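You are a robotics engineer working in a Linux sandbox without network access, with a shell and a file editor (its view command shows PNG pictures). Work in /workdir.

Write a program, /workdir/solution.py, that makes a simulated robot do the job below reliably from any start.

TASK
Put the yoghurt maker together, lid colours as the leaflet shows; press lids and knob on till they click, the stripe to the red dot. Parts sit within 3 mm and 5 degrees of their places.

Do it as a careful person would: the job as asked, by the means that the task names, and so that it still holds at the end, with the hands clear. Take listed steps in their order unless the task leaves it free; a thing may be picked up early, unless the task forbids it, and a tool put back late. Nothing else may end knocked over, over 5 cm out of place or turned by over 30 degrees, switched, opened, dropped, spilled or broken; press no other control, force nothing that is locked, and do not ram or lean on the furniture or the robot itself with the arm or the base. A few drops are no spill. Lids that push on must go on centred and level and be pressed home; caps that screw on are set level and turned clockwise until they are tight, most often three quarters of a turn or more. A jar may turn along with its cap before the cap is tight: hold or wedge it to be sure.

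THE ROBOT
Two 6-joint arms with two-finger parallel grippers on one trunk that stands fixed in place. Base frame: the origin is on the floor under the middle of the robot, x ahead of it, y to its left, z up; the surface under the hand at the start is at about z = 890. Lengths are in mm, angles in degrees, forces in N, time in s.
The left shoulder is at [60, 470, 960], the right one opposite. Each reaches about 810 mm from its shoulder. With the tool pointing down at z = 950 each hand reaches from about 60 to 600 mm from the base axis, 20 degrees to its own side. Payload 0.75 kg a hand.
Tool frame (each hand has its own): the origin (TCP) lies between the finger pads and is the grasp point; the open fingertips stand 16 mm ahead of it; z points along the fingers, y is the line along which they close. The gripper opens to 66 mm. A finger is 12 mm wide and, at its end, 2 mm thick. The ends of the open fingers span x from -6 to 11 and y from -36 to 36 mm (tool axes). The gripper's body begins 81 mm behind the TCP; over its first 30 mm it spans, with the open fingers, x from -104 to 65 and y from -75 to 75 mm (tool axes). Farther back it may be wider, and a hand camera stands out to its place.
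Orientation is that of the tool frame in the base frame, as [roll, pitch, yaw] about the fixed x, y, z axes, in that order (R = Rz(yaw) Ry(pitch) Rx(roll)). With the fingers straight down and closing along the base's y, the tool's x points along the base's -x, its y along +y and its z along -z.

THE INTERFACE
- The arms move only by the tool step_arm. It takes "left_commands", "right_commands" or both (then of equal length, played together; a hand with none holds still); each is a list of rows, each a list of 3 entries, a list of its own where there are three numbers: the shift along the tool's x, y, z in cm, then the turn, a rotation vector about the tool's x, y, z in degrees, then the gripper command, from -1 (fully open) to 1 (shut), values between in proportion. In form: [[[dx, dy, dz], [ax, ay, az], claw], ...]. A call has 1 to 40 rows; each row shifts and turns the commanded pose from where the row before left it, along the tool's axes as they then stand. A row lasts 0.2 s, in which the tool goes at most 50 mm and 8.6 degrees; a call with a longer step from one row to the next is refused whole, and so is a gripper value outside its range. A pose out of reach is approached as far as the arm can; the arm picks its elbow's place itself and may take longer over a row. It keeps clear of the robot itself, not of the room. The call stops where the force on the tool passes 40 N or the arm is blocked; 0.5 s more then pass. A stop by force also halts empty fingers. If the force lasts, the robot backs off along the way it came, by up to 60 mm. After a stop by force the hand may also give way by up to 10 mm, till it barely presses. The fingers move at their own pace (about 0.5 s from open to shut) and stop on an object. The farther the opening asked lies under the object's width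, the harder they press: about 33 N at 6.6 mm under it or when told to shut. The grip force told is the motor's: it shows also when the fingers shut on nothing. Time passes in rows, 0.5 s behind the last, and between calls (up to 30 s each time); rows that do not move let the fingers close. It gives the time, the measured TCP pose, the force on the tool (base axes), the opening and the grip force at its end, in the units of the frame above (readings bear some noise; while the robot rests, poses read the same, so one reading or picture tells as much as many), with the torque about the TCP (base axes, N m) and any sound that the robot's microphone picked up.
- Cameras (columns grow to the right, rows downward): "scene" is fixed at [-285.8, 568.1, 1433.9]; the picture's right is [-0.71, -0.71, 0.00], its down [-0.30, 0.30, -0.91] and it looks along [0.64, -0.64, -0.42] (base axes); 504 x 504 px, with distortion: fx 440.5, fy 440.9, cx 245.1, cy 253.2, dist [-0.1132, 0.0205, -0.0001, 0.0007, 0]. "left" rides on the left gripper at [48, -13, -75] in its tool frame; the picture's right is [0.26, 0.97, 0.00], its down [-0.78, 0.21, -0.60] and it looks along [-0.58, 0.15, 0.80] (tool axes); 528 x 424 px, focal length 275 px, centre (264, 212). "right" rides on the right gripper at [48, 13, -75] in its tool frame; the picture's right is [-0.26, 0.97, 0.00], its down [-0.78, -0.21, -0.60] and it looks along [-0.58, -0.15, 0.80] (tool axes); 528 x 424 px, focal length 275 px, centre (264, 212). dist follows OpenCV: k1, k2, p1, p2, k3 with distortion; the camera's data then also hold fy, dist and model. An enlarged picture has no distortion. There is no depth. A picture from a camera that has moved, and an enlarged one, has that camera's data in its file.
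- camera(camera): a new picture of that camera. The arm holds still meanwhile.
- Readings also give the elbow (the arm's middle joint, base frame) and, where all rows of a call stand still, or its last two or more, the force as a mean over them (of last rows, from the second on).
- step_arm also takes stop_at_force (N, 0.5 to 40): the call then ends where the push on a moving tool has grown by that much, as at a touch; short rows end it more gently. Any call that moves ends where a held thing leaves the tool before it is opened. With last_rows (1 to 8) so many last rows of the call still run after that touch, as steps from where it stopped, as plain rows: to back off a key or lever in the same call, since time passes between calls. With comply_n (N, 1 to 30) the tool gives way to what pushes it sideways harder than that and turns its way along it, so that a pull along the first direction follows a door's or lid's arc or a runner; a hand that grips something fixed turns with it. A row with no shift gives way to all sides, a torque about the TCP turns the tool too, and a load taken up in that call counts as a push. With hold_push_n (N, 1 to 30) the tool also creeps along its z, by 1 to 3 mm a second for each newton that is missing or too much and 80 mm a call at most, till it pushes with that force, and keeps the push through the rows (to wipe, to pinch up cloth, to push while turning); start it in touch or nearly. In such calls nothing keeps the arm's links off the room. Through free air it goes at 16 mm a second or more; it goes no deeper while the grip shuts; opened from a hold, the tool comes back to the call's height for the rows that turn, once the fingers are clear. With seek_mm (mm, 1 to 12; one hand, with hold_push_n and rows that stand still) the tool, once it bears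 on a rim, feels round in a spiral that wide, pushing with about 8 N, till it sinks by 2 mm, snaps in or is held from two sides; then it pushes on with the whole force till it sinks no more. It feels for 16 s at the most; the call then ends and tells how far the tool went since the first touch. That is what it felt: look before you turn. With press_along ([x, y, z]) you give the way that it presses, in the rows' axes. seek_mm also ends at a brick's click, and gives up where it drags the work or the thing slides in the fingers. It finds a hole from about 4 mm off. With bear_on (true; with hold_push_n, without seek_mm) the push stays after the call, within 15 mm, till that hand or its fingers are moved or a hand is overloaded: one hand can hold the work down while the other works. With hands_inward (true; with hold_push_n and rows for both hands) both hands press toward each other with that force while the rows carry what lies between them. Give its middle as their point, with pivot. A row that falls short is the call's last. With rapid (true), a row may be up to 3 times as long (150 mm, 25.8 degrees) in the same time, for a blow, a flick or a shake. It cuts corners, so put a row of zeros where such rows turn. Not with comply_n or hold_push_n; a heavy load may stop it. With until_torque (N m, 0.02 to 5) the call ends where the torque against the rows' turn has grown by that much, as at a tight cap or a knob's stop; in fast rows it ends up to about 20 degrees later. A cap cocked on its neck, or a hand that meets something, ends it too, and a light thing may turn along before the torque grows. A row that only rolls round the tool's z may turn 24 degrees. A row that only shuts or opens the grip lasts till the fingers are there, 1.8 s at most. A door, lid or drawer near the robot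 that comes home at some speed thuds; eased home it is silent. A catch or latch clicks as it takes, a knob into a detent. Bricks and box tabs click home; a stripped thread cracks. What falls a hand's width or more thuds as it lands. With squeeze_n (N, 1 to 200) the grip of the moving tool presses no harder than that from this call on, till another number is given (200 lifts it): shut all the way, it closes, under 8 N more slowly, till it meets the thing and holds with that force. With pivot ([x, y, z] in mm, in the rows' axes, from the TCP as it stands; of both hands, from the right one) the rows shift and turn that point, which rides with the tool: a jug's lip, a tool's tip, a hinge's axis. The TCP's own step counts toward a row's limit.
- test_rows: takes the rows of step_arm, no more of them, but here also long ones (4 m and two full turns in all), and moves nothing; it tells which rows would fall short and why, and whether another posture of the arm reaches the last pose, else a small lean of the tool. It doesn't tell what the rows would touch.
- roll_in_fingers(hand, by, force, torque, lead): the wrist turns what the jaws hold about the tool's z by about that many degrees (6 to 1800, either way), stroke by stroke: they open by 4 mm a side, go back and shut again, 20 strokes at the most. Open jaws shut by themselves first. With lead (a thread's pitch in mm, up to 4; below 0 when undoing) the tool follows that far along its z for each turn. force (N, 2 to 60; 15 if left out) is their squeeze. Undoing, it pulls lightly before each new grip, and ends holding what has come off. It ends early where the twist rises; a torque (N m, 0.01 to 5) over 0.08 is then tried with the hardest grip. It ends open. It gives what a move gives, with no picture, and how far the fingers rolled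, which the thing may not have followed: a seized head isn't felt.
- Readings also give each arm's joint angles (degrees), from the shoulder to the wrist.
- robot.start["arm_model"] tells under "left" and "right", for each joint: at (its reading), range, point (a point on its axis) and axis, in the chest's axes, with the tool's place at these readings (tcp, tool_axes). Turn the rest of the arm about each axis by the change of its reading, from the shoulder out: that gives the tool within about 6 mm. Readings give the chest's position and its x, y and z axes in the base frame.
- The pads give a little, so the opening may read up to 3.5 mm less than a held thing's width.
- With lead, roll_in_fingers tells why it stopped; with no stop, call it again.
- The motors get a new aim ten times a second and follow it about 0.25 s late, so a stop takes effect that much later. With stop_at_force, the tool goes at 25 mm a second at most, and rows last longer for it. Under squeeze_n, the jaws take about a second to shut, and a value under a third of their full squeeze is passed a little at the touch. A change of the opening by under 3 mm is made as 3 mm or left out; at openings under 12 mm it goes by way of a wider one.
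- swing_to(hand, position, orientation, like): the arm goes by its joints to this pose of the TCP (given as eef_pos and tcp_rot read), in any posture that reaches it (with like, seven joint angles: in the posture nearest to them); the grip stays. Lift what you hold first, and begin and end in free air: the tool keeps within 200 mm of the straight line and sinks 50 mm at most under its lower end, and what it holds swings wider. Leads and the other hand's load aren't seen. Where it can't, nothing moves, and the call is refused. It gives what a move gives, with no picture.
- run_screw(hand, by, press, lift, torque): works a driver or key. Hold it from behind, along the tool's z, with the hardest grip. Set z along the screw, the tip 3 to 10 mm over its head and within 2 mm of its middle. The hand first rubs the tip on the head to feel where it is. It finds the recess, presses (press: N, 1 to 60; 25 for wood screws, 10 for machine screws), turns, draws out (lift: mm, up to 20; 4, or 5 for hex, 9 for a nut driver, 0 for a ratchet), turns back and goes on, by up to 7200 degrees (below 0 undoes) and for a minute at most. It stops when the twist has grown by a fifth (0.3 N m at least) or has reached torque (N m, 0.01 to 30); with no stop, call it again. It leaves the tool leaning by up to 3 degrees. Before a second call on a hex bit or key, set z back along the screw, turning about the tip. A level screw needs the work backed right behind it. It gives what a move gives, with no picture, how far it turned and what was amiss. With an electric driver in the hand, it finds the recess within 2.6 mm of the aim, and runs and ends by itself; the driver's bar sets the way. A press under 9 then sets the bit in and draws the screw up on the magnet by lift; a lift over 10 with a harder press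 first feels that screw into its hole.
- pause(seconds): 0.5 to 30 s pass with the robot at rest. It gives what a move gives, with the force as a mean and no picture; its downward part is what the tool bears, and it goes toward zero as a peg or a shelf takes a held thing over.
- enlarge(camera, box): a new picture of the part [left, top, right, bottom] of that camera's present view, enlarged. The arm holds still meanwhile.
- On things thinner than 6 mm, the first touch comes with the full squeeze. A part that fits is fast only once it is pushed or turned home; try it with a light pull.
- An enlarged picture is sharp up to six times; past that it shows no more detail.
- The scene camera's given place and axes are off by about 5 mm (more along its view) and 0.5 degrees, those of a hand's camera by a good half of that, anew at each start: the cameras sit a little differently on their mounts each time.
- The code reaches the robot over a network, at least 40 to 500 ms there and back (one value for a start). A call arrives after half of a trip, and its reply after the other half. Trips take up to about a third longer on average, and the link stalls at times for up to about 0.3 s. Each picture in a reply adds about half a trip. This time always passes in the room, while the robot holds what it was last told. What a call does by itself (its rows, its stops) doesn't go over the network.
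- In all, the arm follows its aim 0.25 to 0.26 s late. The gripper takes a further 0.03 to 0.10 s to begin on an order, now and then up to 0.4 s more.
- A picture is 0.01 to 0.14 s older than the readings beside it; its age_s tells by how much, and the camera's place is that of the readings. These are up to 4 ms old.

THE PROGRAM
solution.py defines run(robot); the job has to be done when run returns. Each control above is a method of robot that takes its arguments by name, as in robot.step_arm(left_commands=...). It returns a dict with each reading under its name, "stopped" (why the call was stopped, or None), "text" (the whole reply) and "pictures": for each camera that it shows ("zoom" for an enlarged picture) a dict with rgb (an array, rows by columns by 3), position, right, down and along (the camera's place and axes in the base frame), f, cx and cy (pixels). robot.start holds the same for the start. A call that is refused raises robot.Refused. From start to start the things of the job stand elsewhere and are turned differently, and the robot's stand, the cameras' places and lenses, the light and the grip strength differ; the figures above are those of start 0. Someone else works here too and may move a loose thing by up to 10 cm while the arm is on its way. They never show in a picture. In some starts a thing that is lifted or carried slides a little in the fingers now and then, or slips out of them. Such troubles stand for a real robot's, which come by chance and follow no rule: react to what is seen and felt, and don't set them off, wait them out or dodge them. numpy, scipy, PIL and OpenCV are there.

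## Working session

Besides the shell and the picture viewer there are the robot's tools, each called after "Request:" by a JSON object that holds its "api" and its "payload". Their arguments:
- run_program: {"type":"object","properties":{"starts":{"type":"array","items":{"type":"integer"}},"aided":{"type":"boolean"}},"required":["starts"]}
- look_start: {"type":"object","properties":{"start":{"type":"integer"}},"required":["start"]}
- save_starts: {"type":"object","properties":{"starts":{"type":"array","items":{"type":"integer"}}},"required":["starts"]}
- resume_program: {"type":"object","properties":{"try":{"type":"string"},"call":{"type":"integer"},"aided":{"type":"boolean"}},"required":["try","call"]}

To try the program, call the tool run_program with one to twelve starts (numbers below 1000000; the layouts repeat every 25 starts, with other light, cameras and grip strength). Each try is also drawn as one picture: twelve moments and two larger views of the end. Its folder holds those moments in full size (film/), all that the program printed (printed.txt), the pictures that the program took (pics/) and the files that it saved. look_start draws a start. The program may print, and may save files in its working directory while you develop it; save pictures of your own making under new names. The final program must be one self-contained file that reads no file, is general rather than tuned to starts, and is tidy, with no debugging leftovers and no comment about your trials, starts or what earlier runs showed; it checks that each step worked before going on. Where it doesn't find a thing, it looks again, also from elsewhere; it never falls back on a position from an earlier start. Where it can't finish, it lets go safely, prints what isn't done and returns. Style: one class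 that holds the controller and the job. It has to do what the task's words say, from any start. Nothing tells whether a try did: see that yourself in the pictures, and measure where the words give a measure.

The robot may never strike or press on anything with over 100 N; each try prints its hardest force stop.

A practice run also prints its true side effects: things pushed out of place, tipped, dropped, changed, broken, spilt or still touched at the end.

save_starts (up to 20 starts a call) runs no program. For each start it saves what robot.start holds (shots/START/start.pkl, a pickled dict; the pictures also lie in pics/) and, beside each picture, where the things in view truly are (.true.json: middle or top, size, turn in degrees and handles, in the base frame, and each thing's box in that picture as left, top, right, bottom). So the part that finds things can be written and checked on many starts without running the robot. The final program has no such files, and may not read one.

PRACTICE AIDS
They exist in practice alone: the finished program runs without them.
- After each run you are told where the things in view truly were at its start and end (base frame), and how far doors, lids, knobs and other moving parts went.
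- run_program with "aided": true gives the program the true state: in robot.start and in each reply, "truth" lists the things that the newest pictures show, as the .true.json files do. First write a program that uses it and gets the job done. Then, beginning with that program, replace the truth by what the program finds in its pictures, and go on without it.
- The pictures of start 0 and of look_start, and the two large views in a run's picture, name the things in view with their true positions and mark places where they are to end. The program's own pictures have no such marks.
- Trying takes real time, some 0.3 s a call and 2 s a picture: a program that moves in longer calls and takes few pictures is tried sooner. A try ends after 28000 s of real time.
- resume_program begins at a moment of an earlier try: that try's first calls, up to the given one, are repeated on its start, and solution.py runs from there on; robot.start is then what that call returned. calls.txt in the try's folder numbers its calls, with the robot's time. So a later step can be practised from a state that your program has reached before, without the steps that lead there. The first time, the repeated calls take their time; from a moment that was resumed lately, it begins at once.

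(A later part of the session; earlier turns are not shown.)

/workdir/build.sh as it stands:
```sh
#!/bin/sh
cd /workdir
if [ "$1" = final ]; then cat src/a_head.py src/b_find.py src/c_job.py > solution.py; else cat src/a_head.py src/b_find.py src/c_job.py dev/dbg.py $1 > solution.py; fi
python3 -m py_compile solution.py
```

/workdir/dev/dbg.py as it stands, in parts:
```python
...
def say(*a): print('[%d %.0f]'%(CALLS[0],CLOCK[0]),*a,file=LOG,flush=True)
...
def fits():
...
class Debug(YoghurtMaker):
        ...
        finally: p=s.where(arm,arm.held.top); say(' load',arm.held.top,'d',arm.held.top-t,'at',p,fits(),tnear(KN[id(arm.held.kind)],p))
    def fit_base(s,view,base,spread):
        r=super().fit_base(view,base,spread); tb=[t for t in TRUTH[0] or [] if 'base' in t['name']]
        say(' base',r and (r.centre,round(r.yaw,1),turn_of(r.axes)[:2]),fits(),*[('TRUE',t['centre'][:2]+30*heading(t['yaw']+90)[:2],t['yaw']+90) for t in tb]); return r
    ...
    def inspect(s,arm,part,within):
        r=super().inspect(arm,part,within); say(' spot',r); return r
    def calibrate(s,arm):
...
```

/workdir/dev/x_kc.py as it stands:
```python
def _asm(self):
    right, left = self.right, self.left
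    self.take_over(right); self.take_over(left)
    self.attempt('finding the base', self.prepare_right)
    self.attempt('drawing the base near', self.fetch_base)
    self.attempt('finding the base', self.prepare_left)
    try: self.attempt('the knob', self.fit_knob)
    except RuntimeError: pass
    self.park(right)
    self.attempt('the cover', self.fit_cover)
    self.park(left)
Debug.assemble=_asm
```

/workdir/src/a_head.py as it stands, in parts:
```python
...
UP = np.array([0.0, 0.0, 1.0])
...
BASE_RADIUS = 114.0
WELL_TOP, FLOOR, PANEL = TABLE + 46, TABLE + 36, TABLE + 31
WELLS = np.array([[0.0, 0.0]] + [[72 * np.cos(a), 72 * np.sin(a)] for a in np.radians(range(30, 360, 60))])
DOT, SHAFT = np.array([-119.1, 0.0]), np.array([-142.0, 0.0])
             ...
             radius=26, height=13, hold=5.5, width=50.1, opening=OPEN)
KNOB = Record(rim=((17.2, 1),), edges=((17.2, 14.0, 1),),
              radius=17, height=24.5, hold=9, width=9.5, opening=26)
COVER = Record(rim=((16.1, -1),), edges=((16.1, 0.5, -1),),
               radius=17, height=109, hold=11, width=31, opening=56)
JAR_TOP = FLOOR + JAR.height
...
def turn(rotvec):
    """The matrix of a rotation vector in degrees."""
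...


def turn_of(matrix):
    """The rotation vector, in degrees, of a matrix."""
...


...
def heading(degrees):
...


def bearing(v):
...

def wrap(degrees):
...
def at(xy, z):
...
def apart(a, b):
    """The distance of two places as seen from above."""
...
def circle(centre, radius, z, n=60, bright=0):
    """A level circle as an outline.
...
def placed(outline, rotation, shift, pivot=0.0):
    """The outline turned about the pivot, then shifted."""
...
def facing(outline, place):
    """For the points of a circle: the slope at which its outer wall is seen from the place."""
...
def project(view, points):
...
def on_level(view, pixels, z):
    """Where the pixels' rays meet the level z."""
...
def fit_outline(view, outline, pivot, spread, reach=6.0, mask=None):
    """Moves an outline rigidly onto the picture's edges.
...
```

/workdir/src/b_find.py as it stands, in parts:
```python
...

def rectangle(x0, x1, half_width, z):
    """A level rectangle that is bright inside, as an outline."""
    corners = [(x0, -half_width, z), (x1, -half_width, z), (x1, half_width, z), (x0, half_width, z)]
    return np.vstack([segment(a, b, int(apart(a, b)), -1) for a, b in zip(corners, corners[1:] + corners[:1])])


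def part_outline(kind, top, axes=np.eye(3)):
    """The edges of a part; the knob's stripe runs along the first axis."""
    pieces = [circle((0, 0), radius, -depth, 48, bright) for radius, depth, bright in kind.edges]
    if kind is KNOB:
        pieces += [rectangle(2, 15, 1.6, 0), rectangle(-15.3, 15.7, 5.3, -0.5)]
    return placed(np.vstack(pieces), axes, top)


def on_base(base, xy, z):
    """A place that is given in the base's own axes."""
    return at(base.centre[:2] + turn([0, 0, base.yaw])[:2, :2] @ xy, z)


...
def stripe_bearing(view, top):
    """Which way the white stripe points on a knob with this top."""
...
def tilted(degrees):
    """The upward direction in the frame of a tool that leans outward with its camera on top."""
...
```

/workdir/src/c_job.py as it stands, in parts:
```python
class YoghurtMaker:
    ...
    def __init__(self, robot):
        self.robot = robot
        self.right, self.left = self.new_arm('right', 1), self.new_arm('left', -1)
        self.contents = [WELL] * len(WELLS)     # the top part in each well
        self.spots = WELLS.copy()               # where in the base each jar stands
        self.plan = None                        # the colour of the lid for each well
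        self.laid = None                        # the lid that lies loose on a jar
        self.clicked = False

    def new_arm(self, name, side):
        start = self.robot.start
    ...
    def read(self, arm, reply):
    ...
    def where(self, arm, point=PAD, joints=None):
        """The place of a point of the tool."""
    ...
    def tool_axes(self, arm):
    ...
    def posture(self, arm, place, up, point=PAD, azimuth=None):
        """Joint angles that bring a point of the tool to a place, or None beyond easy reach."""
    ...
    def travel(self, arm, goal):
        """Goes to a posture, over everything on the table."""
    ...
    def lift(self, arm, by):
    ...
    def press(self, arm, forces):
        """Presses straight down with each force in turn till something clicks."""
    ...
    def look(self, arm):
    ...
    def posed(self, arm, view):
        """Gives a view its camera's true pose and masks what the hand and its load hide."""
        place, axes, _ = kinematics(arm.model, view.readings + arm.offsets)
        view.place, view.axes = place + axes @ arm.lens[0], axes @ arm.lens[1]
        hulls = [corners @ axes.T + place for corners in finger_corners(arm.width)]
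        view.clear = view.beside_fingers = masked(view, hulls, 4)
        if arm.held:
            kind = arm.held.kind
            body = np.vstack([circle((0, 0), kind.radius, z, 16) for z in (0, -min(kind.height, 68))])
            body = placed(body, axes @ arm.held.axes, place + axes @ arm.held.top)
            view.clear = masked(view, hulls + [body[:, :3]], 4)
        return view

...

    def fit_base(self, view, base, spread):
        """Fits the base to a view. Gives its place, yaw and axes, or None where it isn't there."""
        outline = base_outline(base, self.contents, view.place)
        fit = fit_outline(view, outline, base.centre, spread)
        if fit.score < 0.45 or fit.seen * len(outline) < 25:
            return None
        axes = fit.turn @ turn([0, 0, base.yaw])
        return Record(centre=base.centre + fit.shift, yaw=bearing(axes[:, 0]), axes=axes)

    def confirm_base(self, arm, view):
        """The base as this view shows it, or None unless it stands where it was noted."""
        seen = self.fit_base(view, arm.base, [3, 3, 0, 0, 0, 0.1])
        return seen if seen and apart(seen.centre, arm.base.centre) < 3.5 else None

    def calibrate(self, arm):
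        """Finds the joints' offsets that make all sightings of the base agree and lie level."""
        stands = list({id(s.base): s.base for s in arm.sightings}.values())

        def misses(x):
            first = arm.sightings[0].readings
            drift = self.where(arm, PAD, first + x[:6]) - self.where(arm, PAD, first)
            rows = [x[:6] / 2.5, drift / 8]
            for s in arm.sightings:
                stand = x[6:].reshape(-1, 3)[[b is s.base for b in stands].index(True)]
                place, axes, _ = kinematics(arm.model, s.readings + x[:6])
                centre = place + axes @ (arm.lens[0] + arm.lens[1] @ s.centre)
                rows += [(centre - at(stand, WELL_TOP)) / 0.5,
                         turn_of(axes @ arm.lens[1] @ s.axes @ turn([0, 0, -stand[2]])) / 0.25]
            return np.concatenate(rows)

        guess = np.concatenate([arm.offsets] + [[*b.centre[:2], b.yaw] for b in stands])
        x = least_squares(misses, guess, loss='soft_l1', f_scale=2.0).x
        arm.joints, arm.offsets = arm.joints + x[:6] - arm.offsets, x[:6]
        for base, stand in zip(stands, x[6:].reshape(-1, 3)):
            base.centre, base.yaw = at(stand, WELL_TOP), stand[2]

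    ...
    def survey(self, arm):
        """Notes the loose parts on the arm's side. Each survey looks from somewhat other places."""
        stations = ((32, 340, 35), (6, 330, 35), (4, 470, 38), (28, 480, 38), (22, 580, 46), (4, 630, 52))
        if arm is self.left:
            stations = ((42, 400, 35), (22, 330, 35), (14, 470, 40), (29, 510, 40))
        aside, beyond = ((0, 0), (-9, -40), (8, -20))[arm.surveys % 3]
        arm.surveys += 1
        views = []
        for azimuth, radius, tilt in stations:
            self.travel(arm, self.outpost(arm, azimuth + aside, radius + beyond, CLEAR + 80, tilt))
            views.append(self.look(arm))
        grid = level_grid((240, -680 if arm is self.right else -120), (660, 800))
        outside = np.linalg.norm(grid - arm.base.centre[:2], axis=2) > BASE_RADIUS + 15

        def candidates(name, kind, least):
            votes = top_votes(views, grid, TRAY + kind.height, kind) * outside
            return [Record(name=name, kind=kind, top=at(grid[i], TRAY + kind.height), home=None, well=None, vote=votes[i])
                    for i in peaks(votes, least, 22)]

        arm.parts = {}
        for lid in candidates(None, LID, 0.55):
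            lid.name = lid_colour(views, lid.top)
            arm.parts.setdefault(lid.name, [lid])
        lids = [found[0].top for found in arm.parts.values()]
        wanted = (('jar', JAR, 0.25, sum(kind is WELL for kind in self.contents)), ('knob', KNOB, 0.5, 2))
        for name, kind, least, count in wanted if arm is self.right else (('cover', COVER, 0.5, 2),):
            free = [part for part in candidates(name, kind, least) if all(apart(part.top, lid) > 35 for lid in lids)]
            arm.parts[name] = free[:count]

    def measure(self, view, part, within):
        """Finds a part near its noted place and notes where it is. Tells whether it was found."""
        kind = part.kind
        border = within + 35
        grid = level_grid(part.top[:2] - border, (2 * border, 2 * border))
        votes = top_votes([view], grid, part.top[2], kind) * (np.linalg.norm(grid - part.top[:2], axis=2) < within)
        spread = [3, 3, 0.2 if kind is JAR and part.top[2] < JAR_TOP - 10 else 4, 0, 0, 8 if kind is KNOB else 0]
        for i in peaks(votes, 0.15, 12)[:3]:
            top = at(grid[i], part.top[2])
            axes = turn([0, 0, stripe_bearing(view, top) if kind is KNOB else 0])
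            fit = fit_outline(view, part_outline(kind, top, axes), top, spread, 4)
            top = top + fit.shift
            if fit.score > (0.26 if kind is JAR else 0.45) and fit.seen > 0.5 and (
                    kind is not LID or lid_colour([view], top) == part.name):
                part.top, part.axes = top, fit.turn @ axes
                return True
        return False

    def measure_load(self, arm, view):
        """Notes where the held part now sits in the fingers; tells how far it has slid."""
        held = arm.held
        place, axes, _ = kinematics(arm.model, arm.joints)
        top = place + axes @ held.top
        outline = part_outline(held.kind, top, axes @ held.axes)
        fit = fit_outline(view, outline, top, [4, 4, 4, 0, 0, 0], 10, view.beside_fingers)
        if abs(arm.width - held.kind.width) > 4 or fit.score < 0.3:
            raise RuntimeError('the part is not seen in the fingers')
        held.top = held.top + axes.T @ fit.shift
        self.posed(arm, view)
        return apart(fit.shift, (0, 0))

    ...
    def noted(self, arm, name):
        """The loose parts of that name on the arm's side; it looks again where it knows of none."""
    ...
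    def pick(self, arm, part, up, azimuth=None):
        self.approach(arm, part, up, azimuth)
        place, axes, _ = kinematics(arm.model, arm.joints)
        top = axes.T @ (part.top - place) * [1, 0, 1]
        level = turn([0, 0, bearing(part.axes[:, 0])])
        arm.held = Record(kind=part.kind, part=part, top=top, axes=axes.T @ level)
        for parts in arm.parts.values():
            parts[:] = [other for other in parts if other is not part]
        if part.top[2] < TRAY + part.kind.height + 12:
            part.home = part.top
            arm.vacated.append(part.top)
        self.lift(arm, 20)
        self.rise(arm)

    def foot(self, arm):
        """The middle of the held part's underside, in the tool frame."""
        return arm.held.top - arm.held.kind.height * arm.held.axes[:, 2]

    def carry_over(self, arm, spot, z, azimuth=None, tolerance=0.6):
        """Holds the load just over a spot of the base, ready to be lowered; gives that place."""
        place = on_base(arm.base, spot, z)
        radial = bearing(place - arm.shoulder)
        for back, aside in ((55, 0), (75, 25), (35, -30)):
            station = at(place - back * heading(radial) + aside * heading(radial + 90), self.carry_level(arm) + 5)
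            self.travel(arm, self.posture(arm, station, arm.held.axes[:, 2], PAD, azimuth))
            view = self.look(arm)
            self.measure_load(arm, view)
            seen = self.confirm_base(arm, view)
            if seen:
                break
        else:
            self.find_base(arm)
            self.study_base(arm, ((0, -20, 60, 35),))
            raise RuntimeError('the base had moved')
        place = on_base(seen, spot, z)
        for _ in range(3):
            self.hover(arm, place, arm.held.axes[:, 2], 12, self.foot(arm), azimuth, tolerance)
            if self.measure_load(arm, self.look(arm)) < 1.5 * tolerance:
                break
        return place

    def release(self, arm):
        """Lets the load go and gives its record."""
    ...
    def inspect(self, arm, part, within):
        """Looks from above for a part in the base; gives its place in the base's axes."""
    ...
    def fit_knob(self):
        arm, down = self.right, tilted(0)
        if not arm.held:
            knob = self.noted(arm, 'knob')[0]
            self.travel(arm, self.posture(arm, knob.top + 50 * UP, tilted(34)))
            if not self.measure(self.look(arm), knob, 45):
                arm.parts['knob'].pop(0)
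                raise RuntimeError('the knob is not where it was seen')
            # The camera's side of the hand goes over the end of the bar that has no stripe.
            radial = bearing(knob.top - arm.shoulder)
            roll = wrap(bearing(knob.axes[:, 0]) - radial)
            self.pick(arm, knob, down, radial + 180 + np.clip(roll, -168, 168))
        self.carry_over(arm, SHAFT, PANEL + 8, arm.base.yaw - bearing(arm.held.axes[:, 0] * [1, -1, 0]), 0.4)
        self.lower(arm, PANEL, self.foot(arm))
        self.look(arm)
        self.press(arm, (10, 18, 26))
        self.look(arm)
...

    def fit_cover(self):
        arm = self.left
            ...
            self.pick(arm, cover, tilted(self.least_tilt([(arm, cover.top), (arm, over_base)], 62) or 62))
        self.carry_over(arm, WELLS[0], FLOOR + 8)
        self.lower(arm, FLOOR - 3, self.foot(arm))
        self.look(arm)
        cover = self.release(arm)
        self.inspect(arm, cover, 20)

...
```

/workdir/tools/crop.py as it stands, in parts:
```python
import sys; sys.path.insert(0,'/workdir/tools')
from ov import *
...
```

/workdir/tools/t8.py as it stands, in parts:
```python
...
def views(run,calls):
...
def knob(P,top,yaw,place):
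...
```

View /workdir/view/a.png

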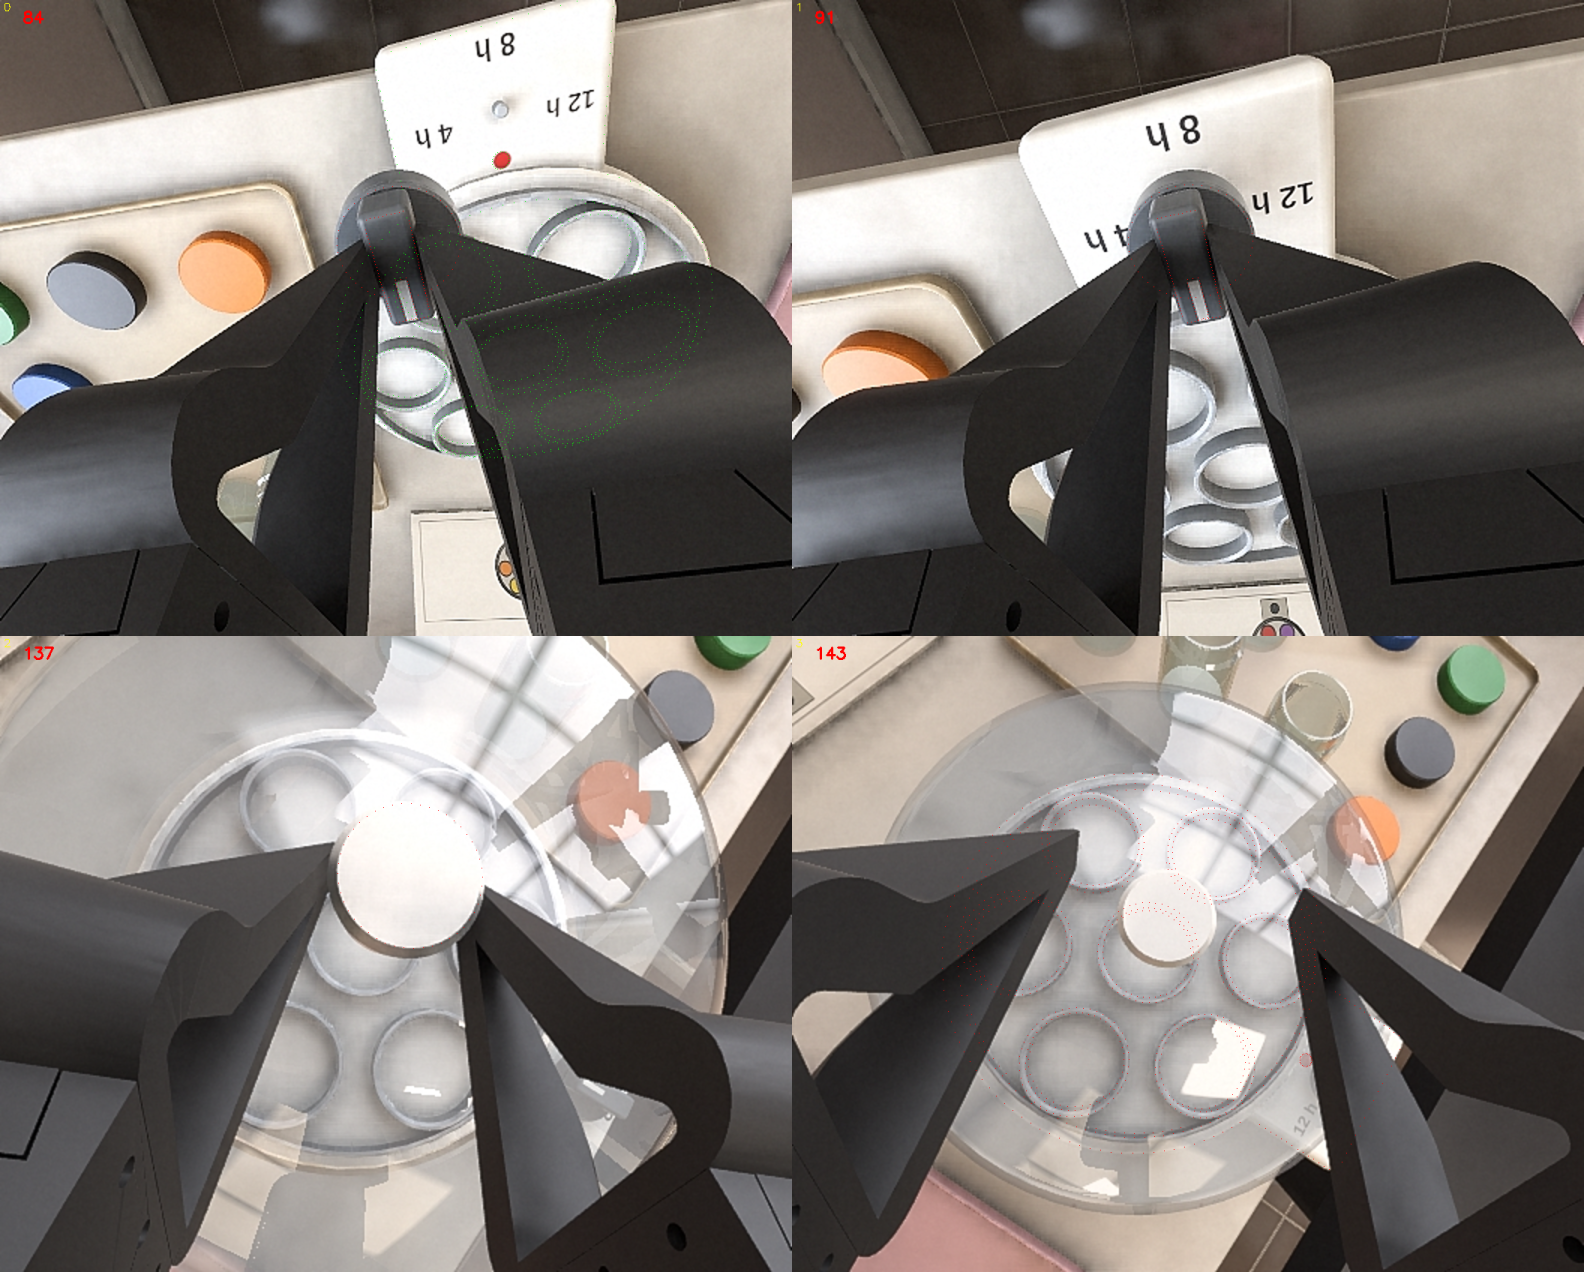

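```bash
cd /workdir; cat > tools/t9.py <<'E'
import sys; sys.path.insert(0,'tools')
from t8 import *
V=views('runs/018_start0',(63,68,70,83,88,90,136,141,143))+views('runs/018_start1',(65,69,71,102,84,80,91))
for v in V:
    v.above=v.axes[2,2]<-0.95; place,axes=v.tool
    if v.call==102: v.top=np.array([319.8,-51.9,948.8]); v.yaw=6.4
    elif v.width<20: v.top=place+axes@[0.3,0,6.4]; v.yaw=6.3
    else: v.top=on_level(v,project(v,v.fits[0][0][-84:].mean(0)),918. if v.above else 921.3); v.yaw=stripe_bearing(v,v.top)
def ev(P,show=False,sz=0,upd=False):
    s=0
    for v in V:
        f=fit_outline(v,knob(P,v.top,v.yaw,v.place),v.top,[3,3,sz,0,0,8],4 if show or upd else 1.5); s+=f.score
        if show: print(v.call,'%.2f'%f.score,v.top+f.shift,'dz %.1f'%f.shift[2],'%.1f'%(v.yaw+turn_of(f.turn)[2]))
        if upd: v.top=v.top+f.shift; v.yaw+=turn_of(f.turn)[2]
    return s/len(V)
P=np.array([16.6,13,16.8,24,1.8,14.6,1.35]); ev(P,upd=True)
for it in range(3):
    for i,st in enumerate((.15,.5,.15,.5,.15,.15,.05)):
        c=[P+np.eye(7)[i]*st*k for k in(-2,-1,0,1,2)]; e=[ev(x) for x in c]; P=c[int(np.argmax(e))]
    print(P,max(e)); ev(P,upd=True)
ev(P,True,4)
print('cover')
for run,calls in (('runs/018_start0',(182,184,194,203,206,212)),('runs/018_start1',(122,124,134,137,143))):
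  for v in views(run,calls):
    t=[t for t in v.truth if 'cover' in t['name']][0]; top=at(np.array(t['centre'][:2])+[0,3],t['centre'][2]+54.5); out=''
    for r in (15.3,15.6,16.1):
        f=fit_outline(v,circle(top,r,top[2]-.5,48,-1),top,[4,4,4,0,0,0],10); out+=' | %.2f %s'%(f.score,f.shift.round(1))
    print(v.call,out)
E
python3 tools/t9.py
```

```text
[16.3  12.5  16.5  24.5   1.95 14.45  1.25] 0.7786081792390815
[16.3  12.5  16.5  25.    1.95 14.3   1.2 ] 0.7799307635407128
[16.3  12.5  16.5  25.    1.95 14.3   1.2 ] 0.7799831346457863
63 0.82 [ 461.09 -361.47  919.88] dz 1.9 32.4
68 0.71 [ 462.75 -360.44  920.23] dz -1.1 32.0
70 0.75 [ 462.61 -360.44  920.46] dz -0.8 31.9
83 0.81 [ 461.18 -360.58  919.2 ] dz 1.2 31.6
88 0.74 [ 462.54 -359.95  920.68] dz -0.6 31.7
90 0.73 [ 462.79 -359.99  920.2 ] dz -1.1 32.2
136 0.82 [ 459.57 -356.58  918.73] dz 0.7 31.6
141 0.72 [ 461.16 -355.59  920.43] dz -0.9 31.6
143 0.73 [ 460.88 -355.79  921.4 ] dz 0.1 32.7
65 0.80 [ 473.49 -297.94  921.33] dz 3.3 -0.2
69 0.76 [ 473.8  -297.85  922.44] dz 1.1 1.6
71 0.77 [ 474.19 -297.53  921.97] dz 0.7 1.3
80 0.87 [ 294.31 -100.31 1033.79] dz 0.7 6.4
84 0.86 [ 330.79  -97.01 1039.49] dz 0.1 5.5
91 0.82 [320.24 -50.69 970.83] dz -0.3 3.2
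102 0.84 [321.31 -51.23 948.09] dz -0.7 6.6
cover
182  | 0.66 [-4.7  3.5  2.1] | 0.66 [-4.1  3.   0. ] | 0.66 [-3.2  2.2 -3.3]
184  | 0.65 [-4.5  3.5  1.2] | 0.66 [-4.1  3.  -0.7] | 0.66 [-3.3  2.2 -3.7]
194  | 0.76 [0.9 1.7 1. ] | 0.75 [ 1.   1.1 -0.6] | 0.75 [ 1.2 -0.  -3.2]
203  | 0.63 [0.1 2.5 1.3] | 0.63 [ 0.3  1.8 -0.2] | 0.53 [-0.6  2.   3.8]
206  | 0.66 [-0.2  2.2  1.2] | 0.66 [-0.   1.5 -0.3] | 0.57 [-0.9  1.7  3.9]
212  | 0.65 [-0.3  2.8  3.2] | 0.65 [-0.1  2.1  1.1] | 0.65 [ 0.2  0.9 -2.3]
122  | 0.70 [-2.8 -0.6  3. ] | 0.70 [-2.4 -1.1  0.8] | 0.69 [-1.6 -1.9 -2.7]
124  | 0.70 [-1.8 -1.2  0.9] | 0.70 [-1.4 -1.7 -1. ] | 0.69 [-0.8 -2.5 -4.1]
134  | 0.56 [ 0.5 -0.2  1. ] | 0.56 [ 0.5 -0.7 -0.5] | 0.56 [ 0.4 -1.6 -3.1]
137  | 0.54 [-1.2 -0.3  1.1] | 0.42 [-1.   0.3  8.8] | 0.42 [-0.9 -0.5  6.8]
143  | 0.54 [ 0.2 -0.1  3.5] | 0.54 [ 0.3 -0.6  1.5] | 0.53 [ 0.5 -1.5 -1.8]
```

```bash
cd /workdir; cat > tools/ed.py <<'E'
class F:
    def __init__(s,p): s.p='/workdir/'+p; s.t=open(s.p).read()
    def __enter__(s): return s
    def __exit__(s,e,*a):
        if e is None: open(s.p,'w').write(s.t)
    def sub(s,a,b,all=False):
        assert s.t.count(a)>=1,a
        assert all or s.t.count(a)==1,('many',a)
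        s.t=s.t.replace(a,b)
    def between(s,a,b,new):
        i=s.t.index(a); j=s.t.index(b,i) if b else len(s.t); s.t=s.t[:i]+new+s.t[j:]
E
python3 - <<'E'
import sys; sys.path.insert(0,'/workdir/tools')
from ed import F
with F('src/a_head.py') as f:
    f.sub("edges=((17.2, 14.0, 1),),\n              radius=17, height=24.5, hold=9, width=9.5","edges=((16.45, 12.5, 1), (16.6, 24.8, 1)),\n              radius=17, height=24, hold=8, width=10.8")
    f.sub("edges=((16.1, 0.5, -1),)","edges=((15.55, 0.5, -1),)")
    f.sub("hold=11, width=31","hold=11, width=32.3")
with F('src/b_find.py') as f:
    f.between("def part_outline","def on_base",'''def part_outline(kind, top):
    return np.vstack([circle(top, radius, top[2] - depth, 48, bright) for radius, depth, bright in kind.edges])


def knob_outline(top, yaw, place):
    """The stripe and the disc's contour of a knob as seen from the place."""
    upper, lower = np.split(part_outline(KNOB, top), 2)
    disc = np.vstack([upper[facing(upper, place) < 0], lower[facing(lower, place) >= 0]])
    sight = place - disc[:, :3]
    over_bar = (disc[:, :3] + sight * (top[2] - disc[:, 2:3]) / sight[:, 2:] - top) @ turn([0, 0, yaw])
    disc = disc[(np.abs(over_bar[:, :2]) > [17, 7]).any(1)]
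    return np.vstack([disc, placed(rectangle(1.9, 14.45, 1.25), turn([0, 0, yaw]), top)])


''')
    f.sub("def rectangle(x0, x1, half_width, z):","def rectangle(x0, x1, half_width):")
    f.sub("[(x0, -half_width, z), (x1, -half_width, z), (x1, half_width, z), (x0, half_width, z)]","[(x0, -half_width, 0), (x1, -half_width, 0), (x1, half_width, 0), (x0, half_width, 0)]")
with F('src/c_job.py') as f:
    f.sub("if fit.score < 0.45 or fit.seen","if fit.score < least or fit.seen")
    f.sub("def fit_base(self, view, base, spread):","def fit_base(self, view, base, spread, least=0.45):")
    f.between("        seen = self.fit_base(view, arm.base, [3, 3, 0","    def calibrate",'''        # With the tool upright the arm is far from the postures that it was calibrated in.
        upright = self.tool_axes(arm)[2, 2] < -0.97
        seen = self.fit_base(view, arm.base, [3, 3, 4 * upright, 0, 0, 0.1], 0.3 if self.covered else 0.42)
        return seen if seen and apart(seen.centre, arm.base.centre) < (7 if upright else 3.5) else None

''')
    f.sub("        self.clicked = False\n\n    def new_arm","        self.covered = False                    # whether the base is seen through the cover\n        self.clicked = False\n\n    def new_arm")
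    f.sub('''            axes = turn([0, 0, stripe_bearing(view, top) if kind is KNOB else 0])
            fit = fit_outline(view, part_outline(kind, top, axes), top, spread, 4)
''','''            yaw = stripe_bearing(view, top) if kind is KNOB else 0
            outline = knob_outline(top, yaw, view.place) if kind is KNOB else part_outline(kind, top)
            fit = fit_outline(view, outline, top, spread, 4)
''')
    f.sub("part.top, part.axes = top, fit.turn @ axes","part.top, part.yaw = top, yaw + turn_of(fit.turn)[2]")
    f.sub('''        outline = part_outline(held.kind, top, axes @ held.axes)
        fit = fit_outline(view, outline, top, [4, 4, 4, 0, 0, 0], 10, view.beside_fingers)
''','''        outline = knob_outline(top, bearing(-axes[:, 0]), view.place) if held.kind is KNOB else part_outline(held.kind, top)
        fit = max((fit_outline(view, outline, top, [4, 4, 4, 0, 0, 0], reach, view.beside_fingers) for reach in (3, 6, 12)),
                  key=lambda fit: fit.score)
''')
    f.sub('''        level = turn([0, 0, bearing(part.axes[:, 0])])
        arm.held = Record(kind=part.kind, part=part, top=top, axes=axes.T @ level)
''','''        arm.held = Record(kind=part.kind, part=part, top=top, up=axes[2])
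''')
    f.sub("held.axes[:, 2]","held.up",True)
    f.sub('''            kind = arm.held.kind
            body = np.vstack([circle((0, 0), kind.radius, z, 16) for z in (0, -min(kind.height, 68))])
            body = placed(body, axes @ arm.held.axes, place + axes @ arm.held.top)
''','''            kind, top = arm.held.kind, place + axes @ arm.held.top
            depth = 15 if kind is COVER else kind.height
            body = np.vstack([circle(top, kind.radius, z, 16) for z in (top[2], top[2] - depth)])
''')
    f.sub("        place = on_base(seen, spot, z)\n","        place = on_base(seen, spot, z + seen.centre[2] - WELL_TOP)\n")
    f.sub("for back, aside in ((55, 0), (75, 25), (35, -30)):","for back, aside in ((10, -30), (0, 30)) if arm.held.kind is KNOB else ((55, 0), (75, 25), (35, -30)):")
    f.sub("roll = wrap(bearing(knob.axes[:, 0]) - radial)","roll = wrap(knob.yaw - radial)")
    f.between("        self.carry_over(arm, SHAFT","    def fit_cover",'''        entry = self.carry_over(arm, SHAFT, PANEL + 8, arm.base.yaw + 180, 0.4)
        self.lower(arm, entry[2] - 3, self.foot(arm), 1)
        self.press(arm, (18, 26))
        if not self.clicked:
            self.lift(arm, 30)
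            raise RuntimeError('the knob did not click')
        knob = self.release(arm)
        self.inspect(arm, knob, 15)

''')
    f.sub("        self.carry_over(arm, WELLS[0], FLOOR + 8)\n        self.lower(arm, FLOOR - 3, self.foot(arm))\n        self.look(arm)\n","        self.covered = True\n        self.carry_over(arm, WELLS[0], FLOOR + 8)\n        self.lower(arm, FLOOR - 1, self.foot(arm))\n")
    f.sub('''        outside = np.linalg.norm(grid - arm.base.centre[:2], axis=2) > BASE_RADIUS + 15
''','''        from_base = np.linalg.norm(grid - arm.base.centre[:2], axis=2) - BASE_RADIUS
''')
    f.sub("kind) * outside","kind) * (from_base > (100 if kind is COVER else 15))")
with F('dev/dbg.py') as f:
    f.sub("def fit_base(s,view,base,spread):\n        r=super().fit_base(view,base,spread)","def fit_base(s,view,base,*a):\n        r=super().fit_base(view,base,*a)")
    f.sub("say(' spot',r)","say(' spot',r,getattr(part,'yaw',0)-arm.base.yaw)")
E
cat > dev/x_kt.py <<'E'
def _knob(self):
    arm, down = self.right, tilted(0)
    knob = self.noted(arm, 'knob')[0]
    self.travel(arm, self.posture(arm, knob.top + 50 * UP, tilted(34)))
    self.measure(self.look(arm), knob, 45)
    radial = bearing(knob.top - arm.shoulder); roll = wrap(knob.yaw - radial)
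    self.pick(arm, knob, down, radial + 180 + np.clip(roll, -168, 168))
    d=heading(90*(int(self.robot.start['right_eef_pos'][0]*10)%4))
    for k in (4,3,2,1,0):
        entry = self.carry_over(arm, SHAFT+k*d[:2], PANEL + 8, arm.base.yaw + 180, 0.4)
        self.lower(arm, entry[2] - 3, self.foot(arm), 1)
        say('OFFSET',k*d,self.where(arm,self.foot(arm))-entry+k*d)
        self.press(arm, (18, 26))
        say('AFTER',self.where(arm,self.foot(arm))-entry+k*d)
        if self.clicked: break
        self.lift(arm, 30)
    knob = self.release(arm)
    self.inspect(arm, knob, 15)
    self.travel(arm, self.posture(arm, knob.top + 60 * UP, tilted(34)))
    self.inspect(arm, knob, 15)
Debug.fit_knob=_knob
E
cat dev/x_kc.py >> dev/x_kt.py; ./build.sh dev/x_kt.py
```

```text
(no output)
```

Request:
{"api": "run_program", "payload": {"starts": [0,2,3,4], "aided": true}}

```text
start 0: the program crashed; ended at 188 s after 94 calls; force stops 1, the hardest at 40 N; side effects: ym knob is still touched; picture: runs/019_start0/film.png
truly, at the start (base frame, mm): yoghurt maker base middle [533.0, -65.0, 913.0], turned -89.0 degrees; yoghurt jar middle [625.0, -265.0, 928.0], turned -90.0 degrees; yoghurt jar middle [625.0, -350.0, 928.0], turned -90.0 degrees; yoghurt jar middle [637.0, -437.0, 928.0], turned -36.0 degrees; yoghurt jar middle [545.0, -265.0, 928.0], turned -90.0 degrees; yoghurt jar middle [545.0, -350.0, 928.0], turned -90.0 degrees; yoghurt jar middle [544.0, -460.0, 928.0], turned -179.0 degrees; yoghurt jar middle [465.0, -265.0, 928.0], turned -90.0 degrees; yoghurt maker cover middle [552.0, 242.0, 948.0], turned -85.0 degrees; red jar lid middle [374.0, 316.0, 900.0], turned -85.0 degrees; orange jar lid middle [385.0, -265.0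, 900.0], turned -90.0 degrees; yellow jar lid middle [391.0, 136.0, 900.0], turned -85.0 degrees; green jar lid middle [366.0, -426.0, 900.0], turned 35.0 degrees; blue jar lid middle [468.0, -461.0, 900.0], turned 67.0 degrees; purple jar lid middle [392.0, 218.0, 900.0], turned -113.0 degrees; black jar lid middle [385.0, -350.0, 900.0], turned -90.0 degrees
truly, at the end (base frame, mm): yoghurt maker base middle [447.0, -55.0, 913.0], turned -88.0 degrees; yoghurt jar middle [625.0, -265.0, 928.0], turned -90.0 degrees; yoghurt jar middle [625.0, -350.0, 928.0], turned -90.0 degrees; yoghurt jar middle [637.0, -437.0, 928.0], turned -36.0 degrees; yoghurt jar middle [545.0, -265.0, 928.0], turned -90.0 degrees; yoghurt jar middle [545.0, -350.0, 928.0], turned -90.0 degrees; yoghurt jar middle [544.0, -460.0, 928.0], turned -179.0 degrees; yoghurt jar middle [465.0, -265.0, 928.0], turned -90.0 degrees; yoghurt maker cover middle [552.0, 242.0, 948.0], turned -85.0 degrees; red jar lid middle [374.0, 316.0, 900.0], turned -85.0 degrees; orange jar lid middle [385.0, -265.0, 900.0], turned -90.0 degrees; yellow jar lid middle [391.0, 136.0, 900.0], turned -85.0 degrees; blue jar lid middle [468.0, -461.0, 900.0], turned 67.0 degrees; purple jar lid middle [392.0, 218.0, 900.0], turned -113.0 degrees; black jar lid middle [385.0, -350.0, 900.0], turned -90.0 degrees; timer knob middle [254.0, -229.0, 970.0], turned 153.0 degrees
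the knob: the right arm stopped: stopped in row 5 (right hand): the force on the tool passed its limit at 40 N (the readings are from after the stop); the commanded pose is now the measured one
Traceback (most recent call last):
  File "solution.py", line 1284, in run
    try: job.assemble()
         ~~~~~~~~~~~~^^
  File "solution.py", line 1316, in _asm
    try: self.attempt('the knob', self.fit_knob)
         ~~~~~~~~~~~~^^^^^^^^^^^^^^^^^^^^^^^^^^^
  File "solution.py", line 1279, in attempt
    say('==',what); return super().attempt(what,step,*a)
                           ~~~~~~~~~~~~~~~^^^^^^^^^^^^^^
  File "solution.py", line 1158, in attempt
    return step(*arguments)
  File "solution.py", line 1294, in _knob
    radial = bearing(knob.top - arm.shoulder); roll = wrap(knob.yaw - radial)
                                                           ^^^^^^^^
AttributeError: 'types.SimpleNamespace' object has no attribute 'yaw'

start 2: the program ran to its end; ended at 344 s after 186 calls; force stops 0; side effects: none; picture: runs/019_start2/film.png
truly, at the start (base frame, mm): yoghurt maker base middle [481.0, -11.0, 913.0], turned -86.0 degrees; yoghurt jar middle [625.0, -215.0, 928.0], turned -90.0 degrees; yoghurt jar middle [625.0, -300.0, 928.0], turned -90.0 degrees; yoghurt jar middle [612.0, -398.0, 928.0], turned -78.0 degrees; yoghurt jar middle [545.0, -215.0, 928.0], turned -90.0 degrees; yoghurt jar middle [545.0, -300.0, 928.0], turned -90.0 degrees; yoghurt jar middle [545.0, -385.0, 928.0], turned -90.0 degrees; yoghurt jar middle [473.0, -205.0, 928.0], turned 17.0 degrees; yoghurt maker cover middle [552.0, 283.0, 948.0], turned -88.0 degrees; red jar lid middle [372.0, 384.0, 900.0], turned -56.0 degrees; orange jar lid middle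 [398.0, -213.0, 900.0], turned 83.0 degrees; yellow jar lid middle [386.0, 186.0, 900.0], turned -88.0 degrees; green jar lid middle [385.0, -385.0, 900.0], turned -90.0 degrees; blue jar lid middle [465.0, -385.0, 900.0], turned -90.0 degrees; purple jar lid middle [396.0, 295.0, 900.0], turned 168.0 degrees; black jar lid middle [385.0, -300.0, 900.0], turned -90.0 degrees
truly, at the end (base frame, mm): yoghurt maker base middle [422.0, -33.0, 913.0], turned -85.0 degrees; yoghurt jar middle [625.0, -215.0, 928.0], turned -90.0 degrees; yoghurt jar middle [625.0, -300.0, 928.0], turned -90.0 degrees; yoghurt jar middle [612.0, -398.0, 928.0], turned -78.0 degrees; yoghurt jar middle [545.0, -215.0, 928.0], turned -90.0 degrees; yoghurt jar middle [545.0, -300.0, 928.0], turned -90.0 degrees; yoghurt jar middle [545.0, -385.0, 928.0], turned -90.0 degrees; yoghurt jar middle [473.0, -205.0, 928.0], turned 17.0 degrees; yoghurt maker cover middle [452.0, -32.0, 981.0], turned -118.0 degrees; red jar lid middle [372.0, 384.0, 900.0], turned -56.0 degrees; orange jar lid middle [398.0, -213.0, 900.0], turned 83.0 degrees; yellow jar lid middle [386.0, 186.0, 900.0], turned -88.0 degrees; green jar lid middle [385.0, -385.0, 900.0], turned -90.0 degrees; blue jar lid middle [465.0, -385.0, 900.0], turned -90.0 degrees; purple jar lid middle [396.0, 295.0, 900.0], turned 168.0 degrees; black jar lid middle [385.0, -300.0, 900.0], turned -90.0 degrees

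start 3: the program ran to its end; ended at 277 s after 149 calls; force stops 0; side effects: none; picture: runs/019_start3/film.png
truly, at the start (base frame, mm): yoghurt maker base middle [510.0, -11.0, 913.0], turned -92.0 degrees; yoghurt jar middle [625.0, -215.0, 928.0], turned -90.0 degrees; yoghurt jar middle [625.0, -300.0, 928.0], turned -90.0 degrees; yoghurt jar middle [625.0, -385.0, 928.0], turned -90.0 degrees; yoghurt jar middle [545.0, -215.0, 928.0], turned -90.0 degrees; yoghurt jar middle [545.0, -300.0, 928.0], turned -90.0 degrees; yoghurt jar middle [545.0, -385.0, 928.0], turned -90.0 degrees; yoghurt jar middle [479.0, -219.0, 928.0], turned -92.0 degrees; yoghurt maker cover middle [555.0, 280.0, 948.0], turned -90.0 degrees; red jar lid middle [373.0, 356.0, 900.0], turned 106.0 degrees; orange jar lid middle [385.0, -215.0, 900.0], turned -90.0 degrees; yellow jar lid middle [385.0, 190.0, 900.0], turned -90.0 degrees; green jar lid middle [385.0, -409.0, 900.0], turned -21.0 degrees; blue jar lid middle [465.0, -385.0, 900.0], turned -90.0 degrees; purple jar lid middle [385.0, 280.0, 900.0], turned -90.0 degrees; black jar lid middle [385.0, -300.0, 900.0], turned -90.0 degrees
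truly, at the end (base frame, mm): yoghurt maker base middle [429.0, -36.0, 913.0], turned -85.0 degrees; yoghurt jar middle [625.0, -215.0, 928.0], turned -90.0 degrees; yoghurt jar middle [625.0, -300.0, 928.0], turned -90.0 degrees; yoghurt jar middle [625.0, -385.0, 928.0], turned -90.0 degrees; yoghurt jar middle [545.0, -215.0, 928.0], turned -90.0 degrees; yoghurt jar middle [545.0, -300.0, 928.0], turned -90.0 degrees; yoghurt jar middle [545.0, -385.0, 928.0], turned -90.0 degrees; yoghurt jar middle [479.0, -219.0, 928.0], turned -91.0 degrees; yoghurt maker cover middle [459.0, -35.0, 981.0], turned -120.0 degrees; red jar lid middle [373.0, 356.0, 900.0], turned 106.0 degrees; orange jar lid middle [385.0, -215.0, 900.0], turned -90.0 degrees; yellow jar lid middle [385.0, 190.0, 900.0], turned -90.0 degrees; green jar lid middle [385.0, -409.0, 900.0], turned -21.0 degrees; blue jar lid middle [465.0, -385.0, 900.0], turned -90.0 degrees; purple jar lid middle [385.0, 280.0, 900.0], turned -90.0 degrees; black jar lid middle [385.0, -300.0, 900.0], turned -90.0 degrees
drawing the base near: the part is not where it was seen
drawing the base near: the part is not where it was seen

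start 4: the program crashed; ended at 175 s after 94 calls; force stops 1, the hardest at 40 N; side effects: ym knob is still touched; picture: runs/019_start4/film.png
truly, at the start (base frame, mm): yoghurt maker base middle [469.0, -11.0, 913.0], turned -95.0 degrees; yoghurt jar middle [640.0, -216.0, 928.0], turned 8.0 degrees; yoghurt jar middle [625.0, -300.0, 928.0], turned -90.0 degrees; yoghurt jar middle [625.0, -385.0, 928.0], turned -90.0 degrees; yoghurt jar middle [553.0, -210.0, 928.0], turned -36.0 degrees; yoghurt jar middle [545.0, -300.0, 928.0], turned -90.0 degrees; yoghurt jar middle [545.0, -385.0, 928.0], turned -90.0 degrees; yoghurt jar middle [465.0, -215.0, 928.0], turned -90.0 degrees; yoghurt maker cover middle [555.0, 300.0, 948.0], turned -85.0 degrees; red jar lid middle [393.0, 391.0, 900.0], turned 104.0 degrees; orange jar lid middle [385.0, -215.0, 900.0], turned -90.0 degrees; yellow jar lid middle [393.0, 195.0, 900.0], turned -85.0 degrees; green jar lid middle [385.0, -385.0, 900.0], turned -90.0 degrees; blue jar lid middle [474.0, -395.0, 900.0], turned 17.0 degrees; purple jar lid middle [385.0, 285.0, 900.0], turned -85.0 degrees; black jar lid middle [386.0, -280.0, 900.0], turned 0.0 degrees
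truly, at the end (base frame, mm): yoghurt maker base middle [428.0, -35.0, 913.0], turned -93.0 degrees; yoghurt jar middle [640.0, -216.0, 928.0], turned 8.0 degrees; yoghurt jar middle [625.0, -300.0, 928.0], turned -90.0 degrees; yoghurt jar middle [625.0, -385.0, 928.0], turned -90.0 degrees; yoghurt jar middle [553.0, -210.0, 928.0], turned -36.0 degrees; yoghurt jar middle [545.0, -300.0, 928.0], turned -90.0 degrees; yoghurt jar middle [545.0, -385.0, 928.0], turned -90.0 degrees; yoghurt jar middle [465.0, -215.0, 928.0], turned -90.0 degrees; yoghurt maker cover middle [555.0, 300.0, 948.0], turned -85.0 degrees; red jar lid middle [393.0, 391.0, 900.0], turned 104.0 degrees; orange jar lid middle [385.0, -215.0, 900.0], turned -90.0 degrees; yellow jar lid middle [393.0, 195.0, 900.0], turned -85.0 degrees; green jar lid middle [385.0, -385.0, 900.0], turned -90.0 degrees; blue jar lid middle [474.0, -395.0, 900.0], turned 17.0 degrees; purple jar lid middle [385.0, 285.0, 900.0], turned -85.0 degrees; black jar lid middle [386.0, -280.0, 900.0], turned 0.0 degrees
the knob: the right arm stopped: stopped in row 5 (right hand): the force on the tool passed its limit at 40 N (the readings are from after the stop); the commanded pose is now the measured one
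Traceback (most recent call last):
  File "solution.py", line 1284, in run
    try: job.assemble()
         ~~~~~~~~~~~~^^
  File "solution.py", line 1316, in _asm
    try: self.attempt('the knob', self.fit_knob)
         ~~~~~~~~~~~~^^^^^^^^^^^^^^^^^^^^^^^^^^^
  File "solution.py", line 1279, in attempt
    say('==',what); return super().attempt(what,step,*a)
                           ~~~~~~~~~~~~~~~^^^^^^^^^^^^^^
  File "solution.py", line 1158, in attempt
    return step(*arguments)
  File "solution.py", line 1294, in _knob
    radial = bearing(knob.top - arm.shoulder); roll = wrap(knob.yaw - radial)
                                                           ^^^^^^^^
AttributeError: 'types.SimpleNamespace' object has no attribute 'yaw'
```

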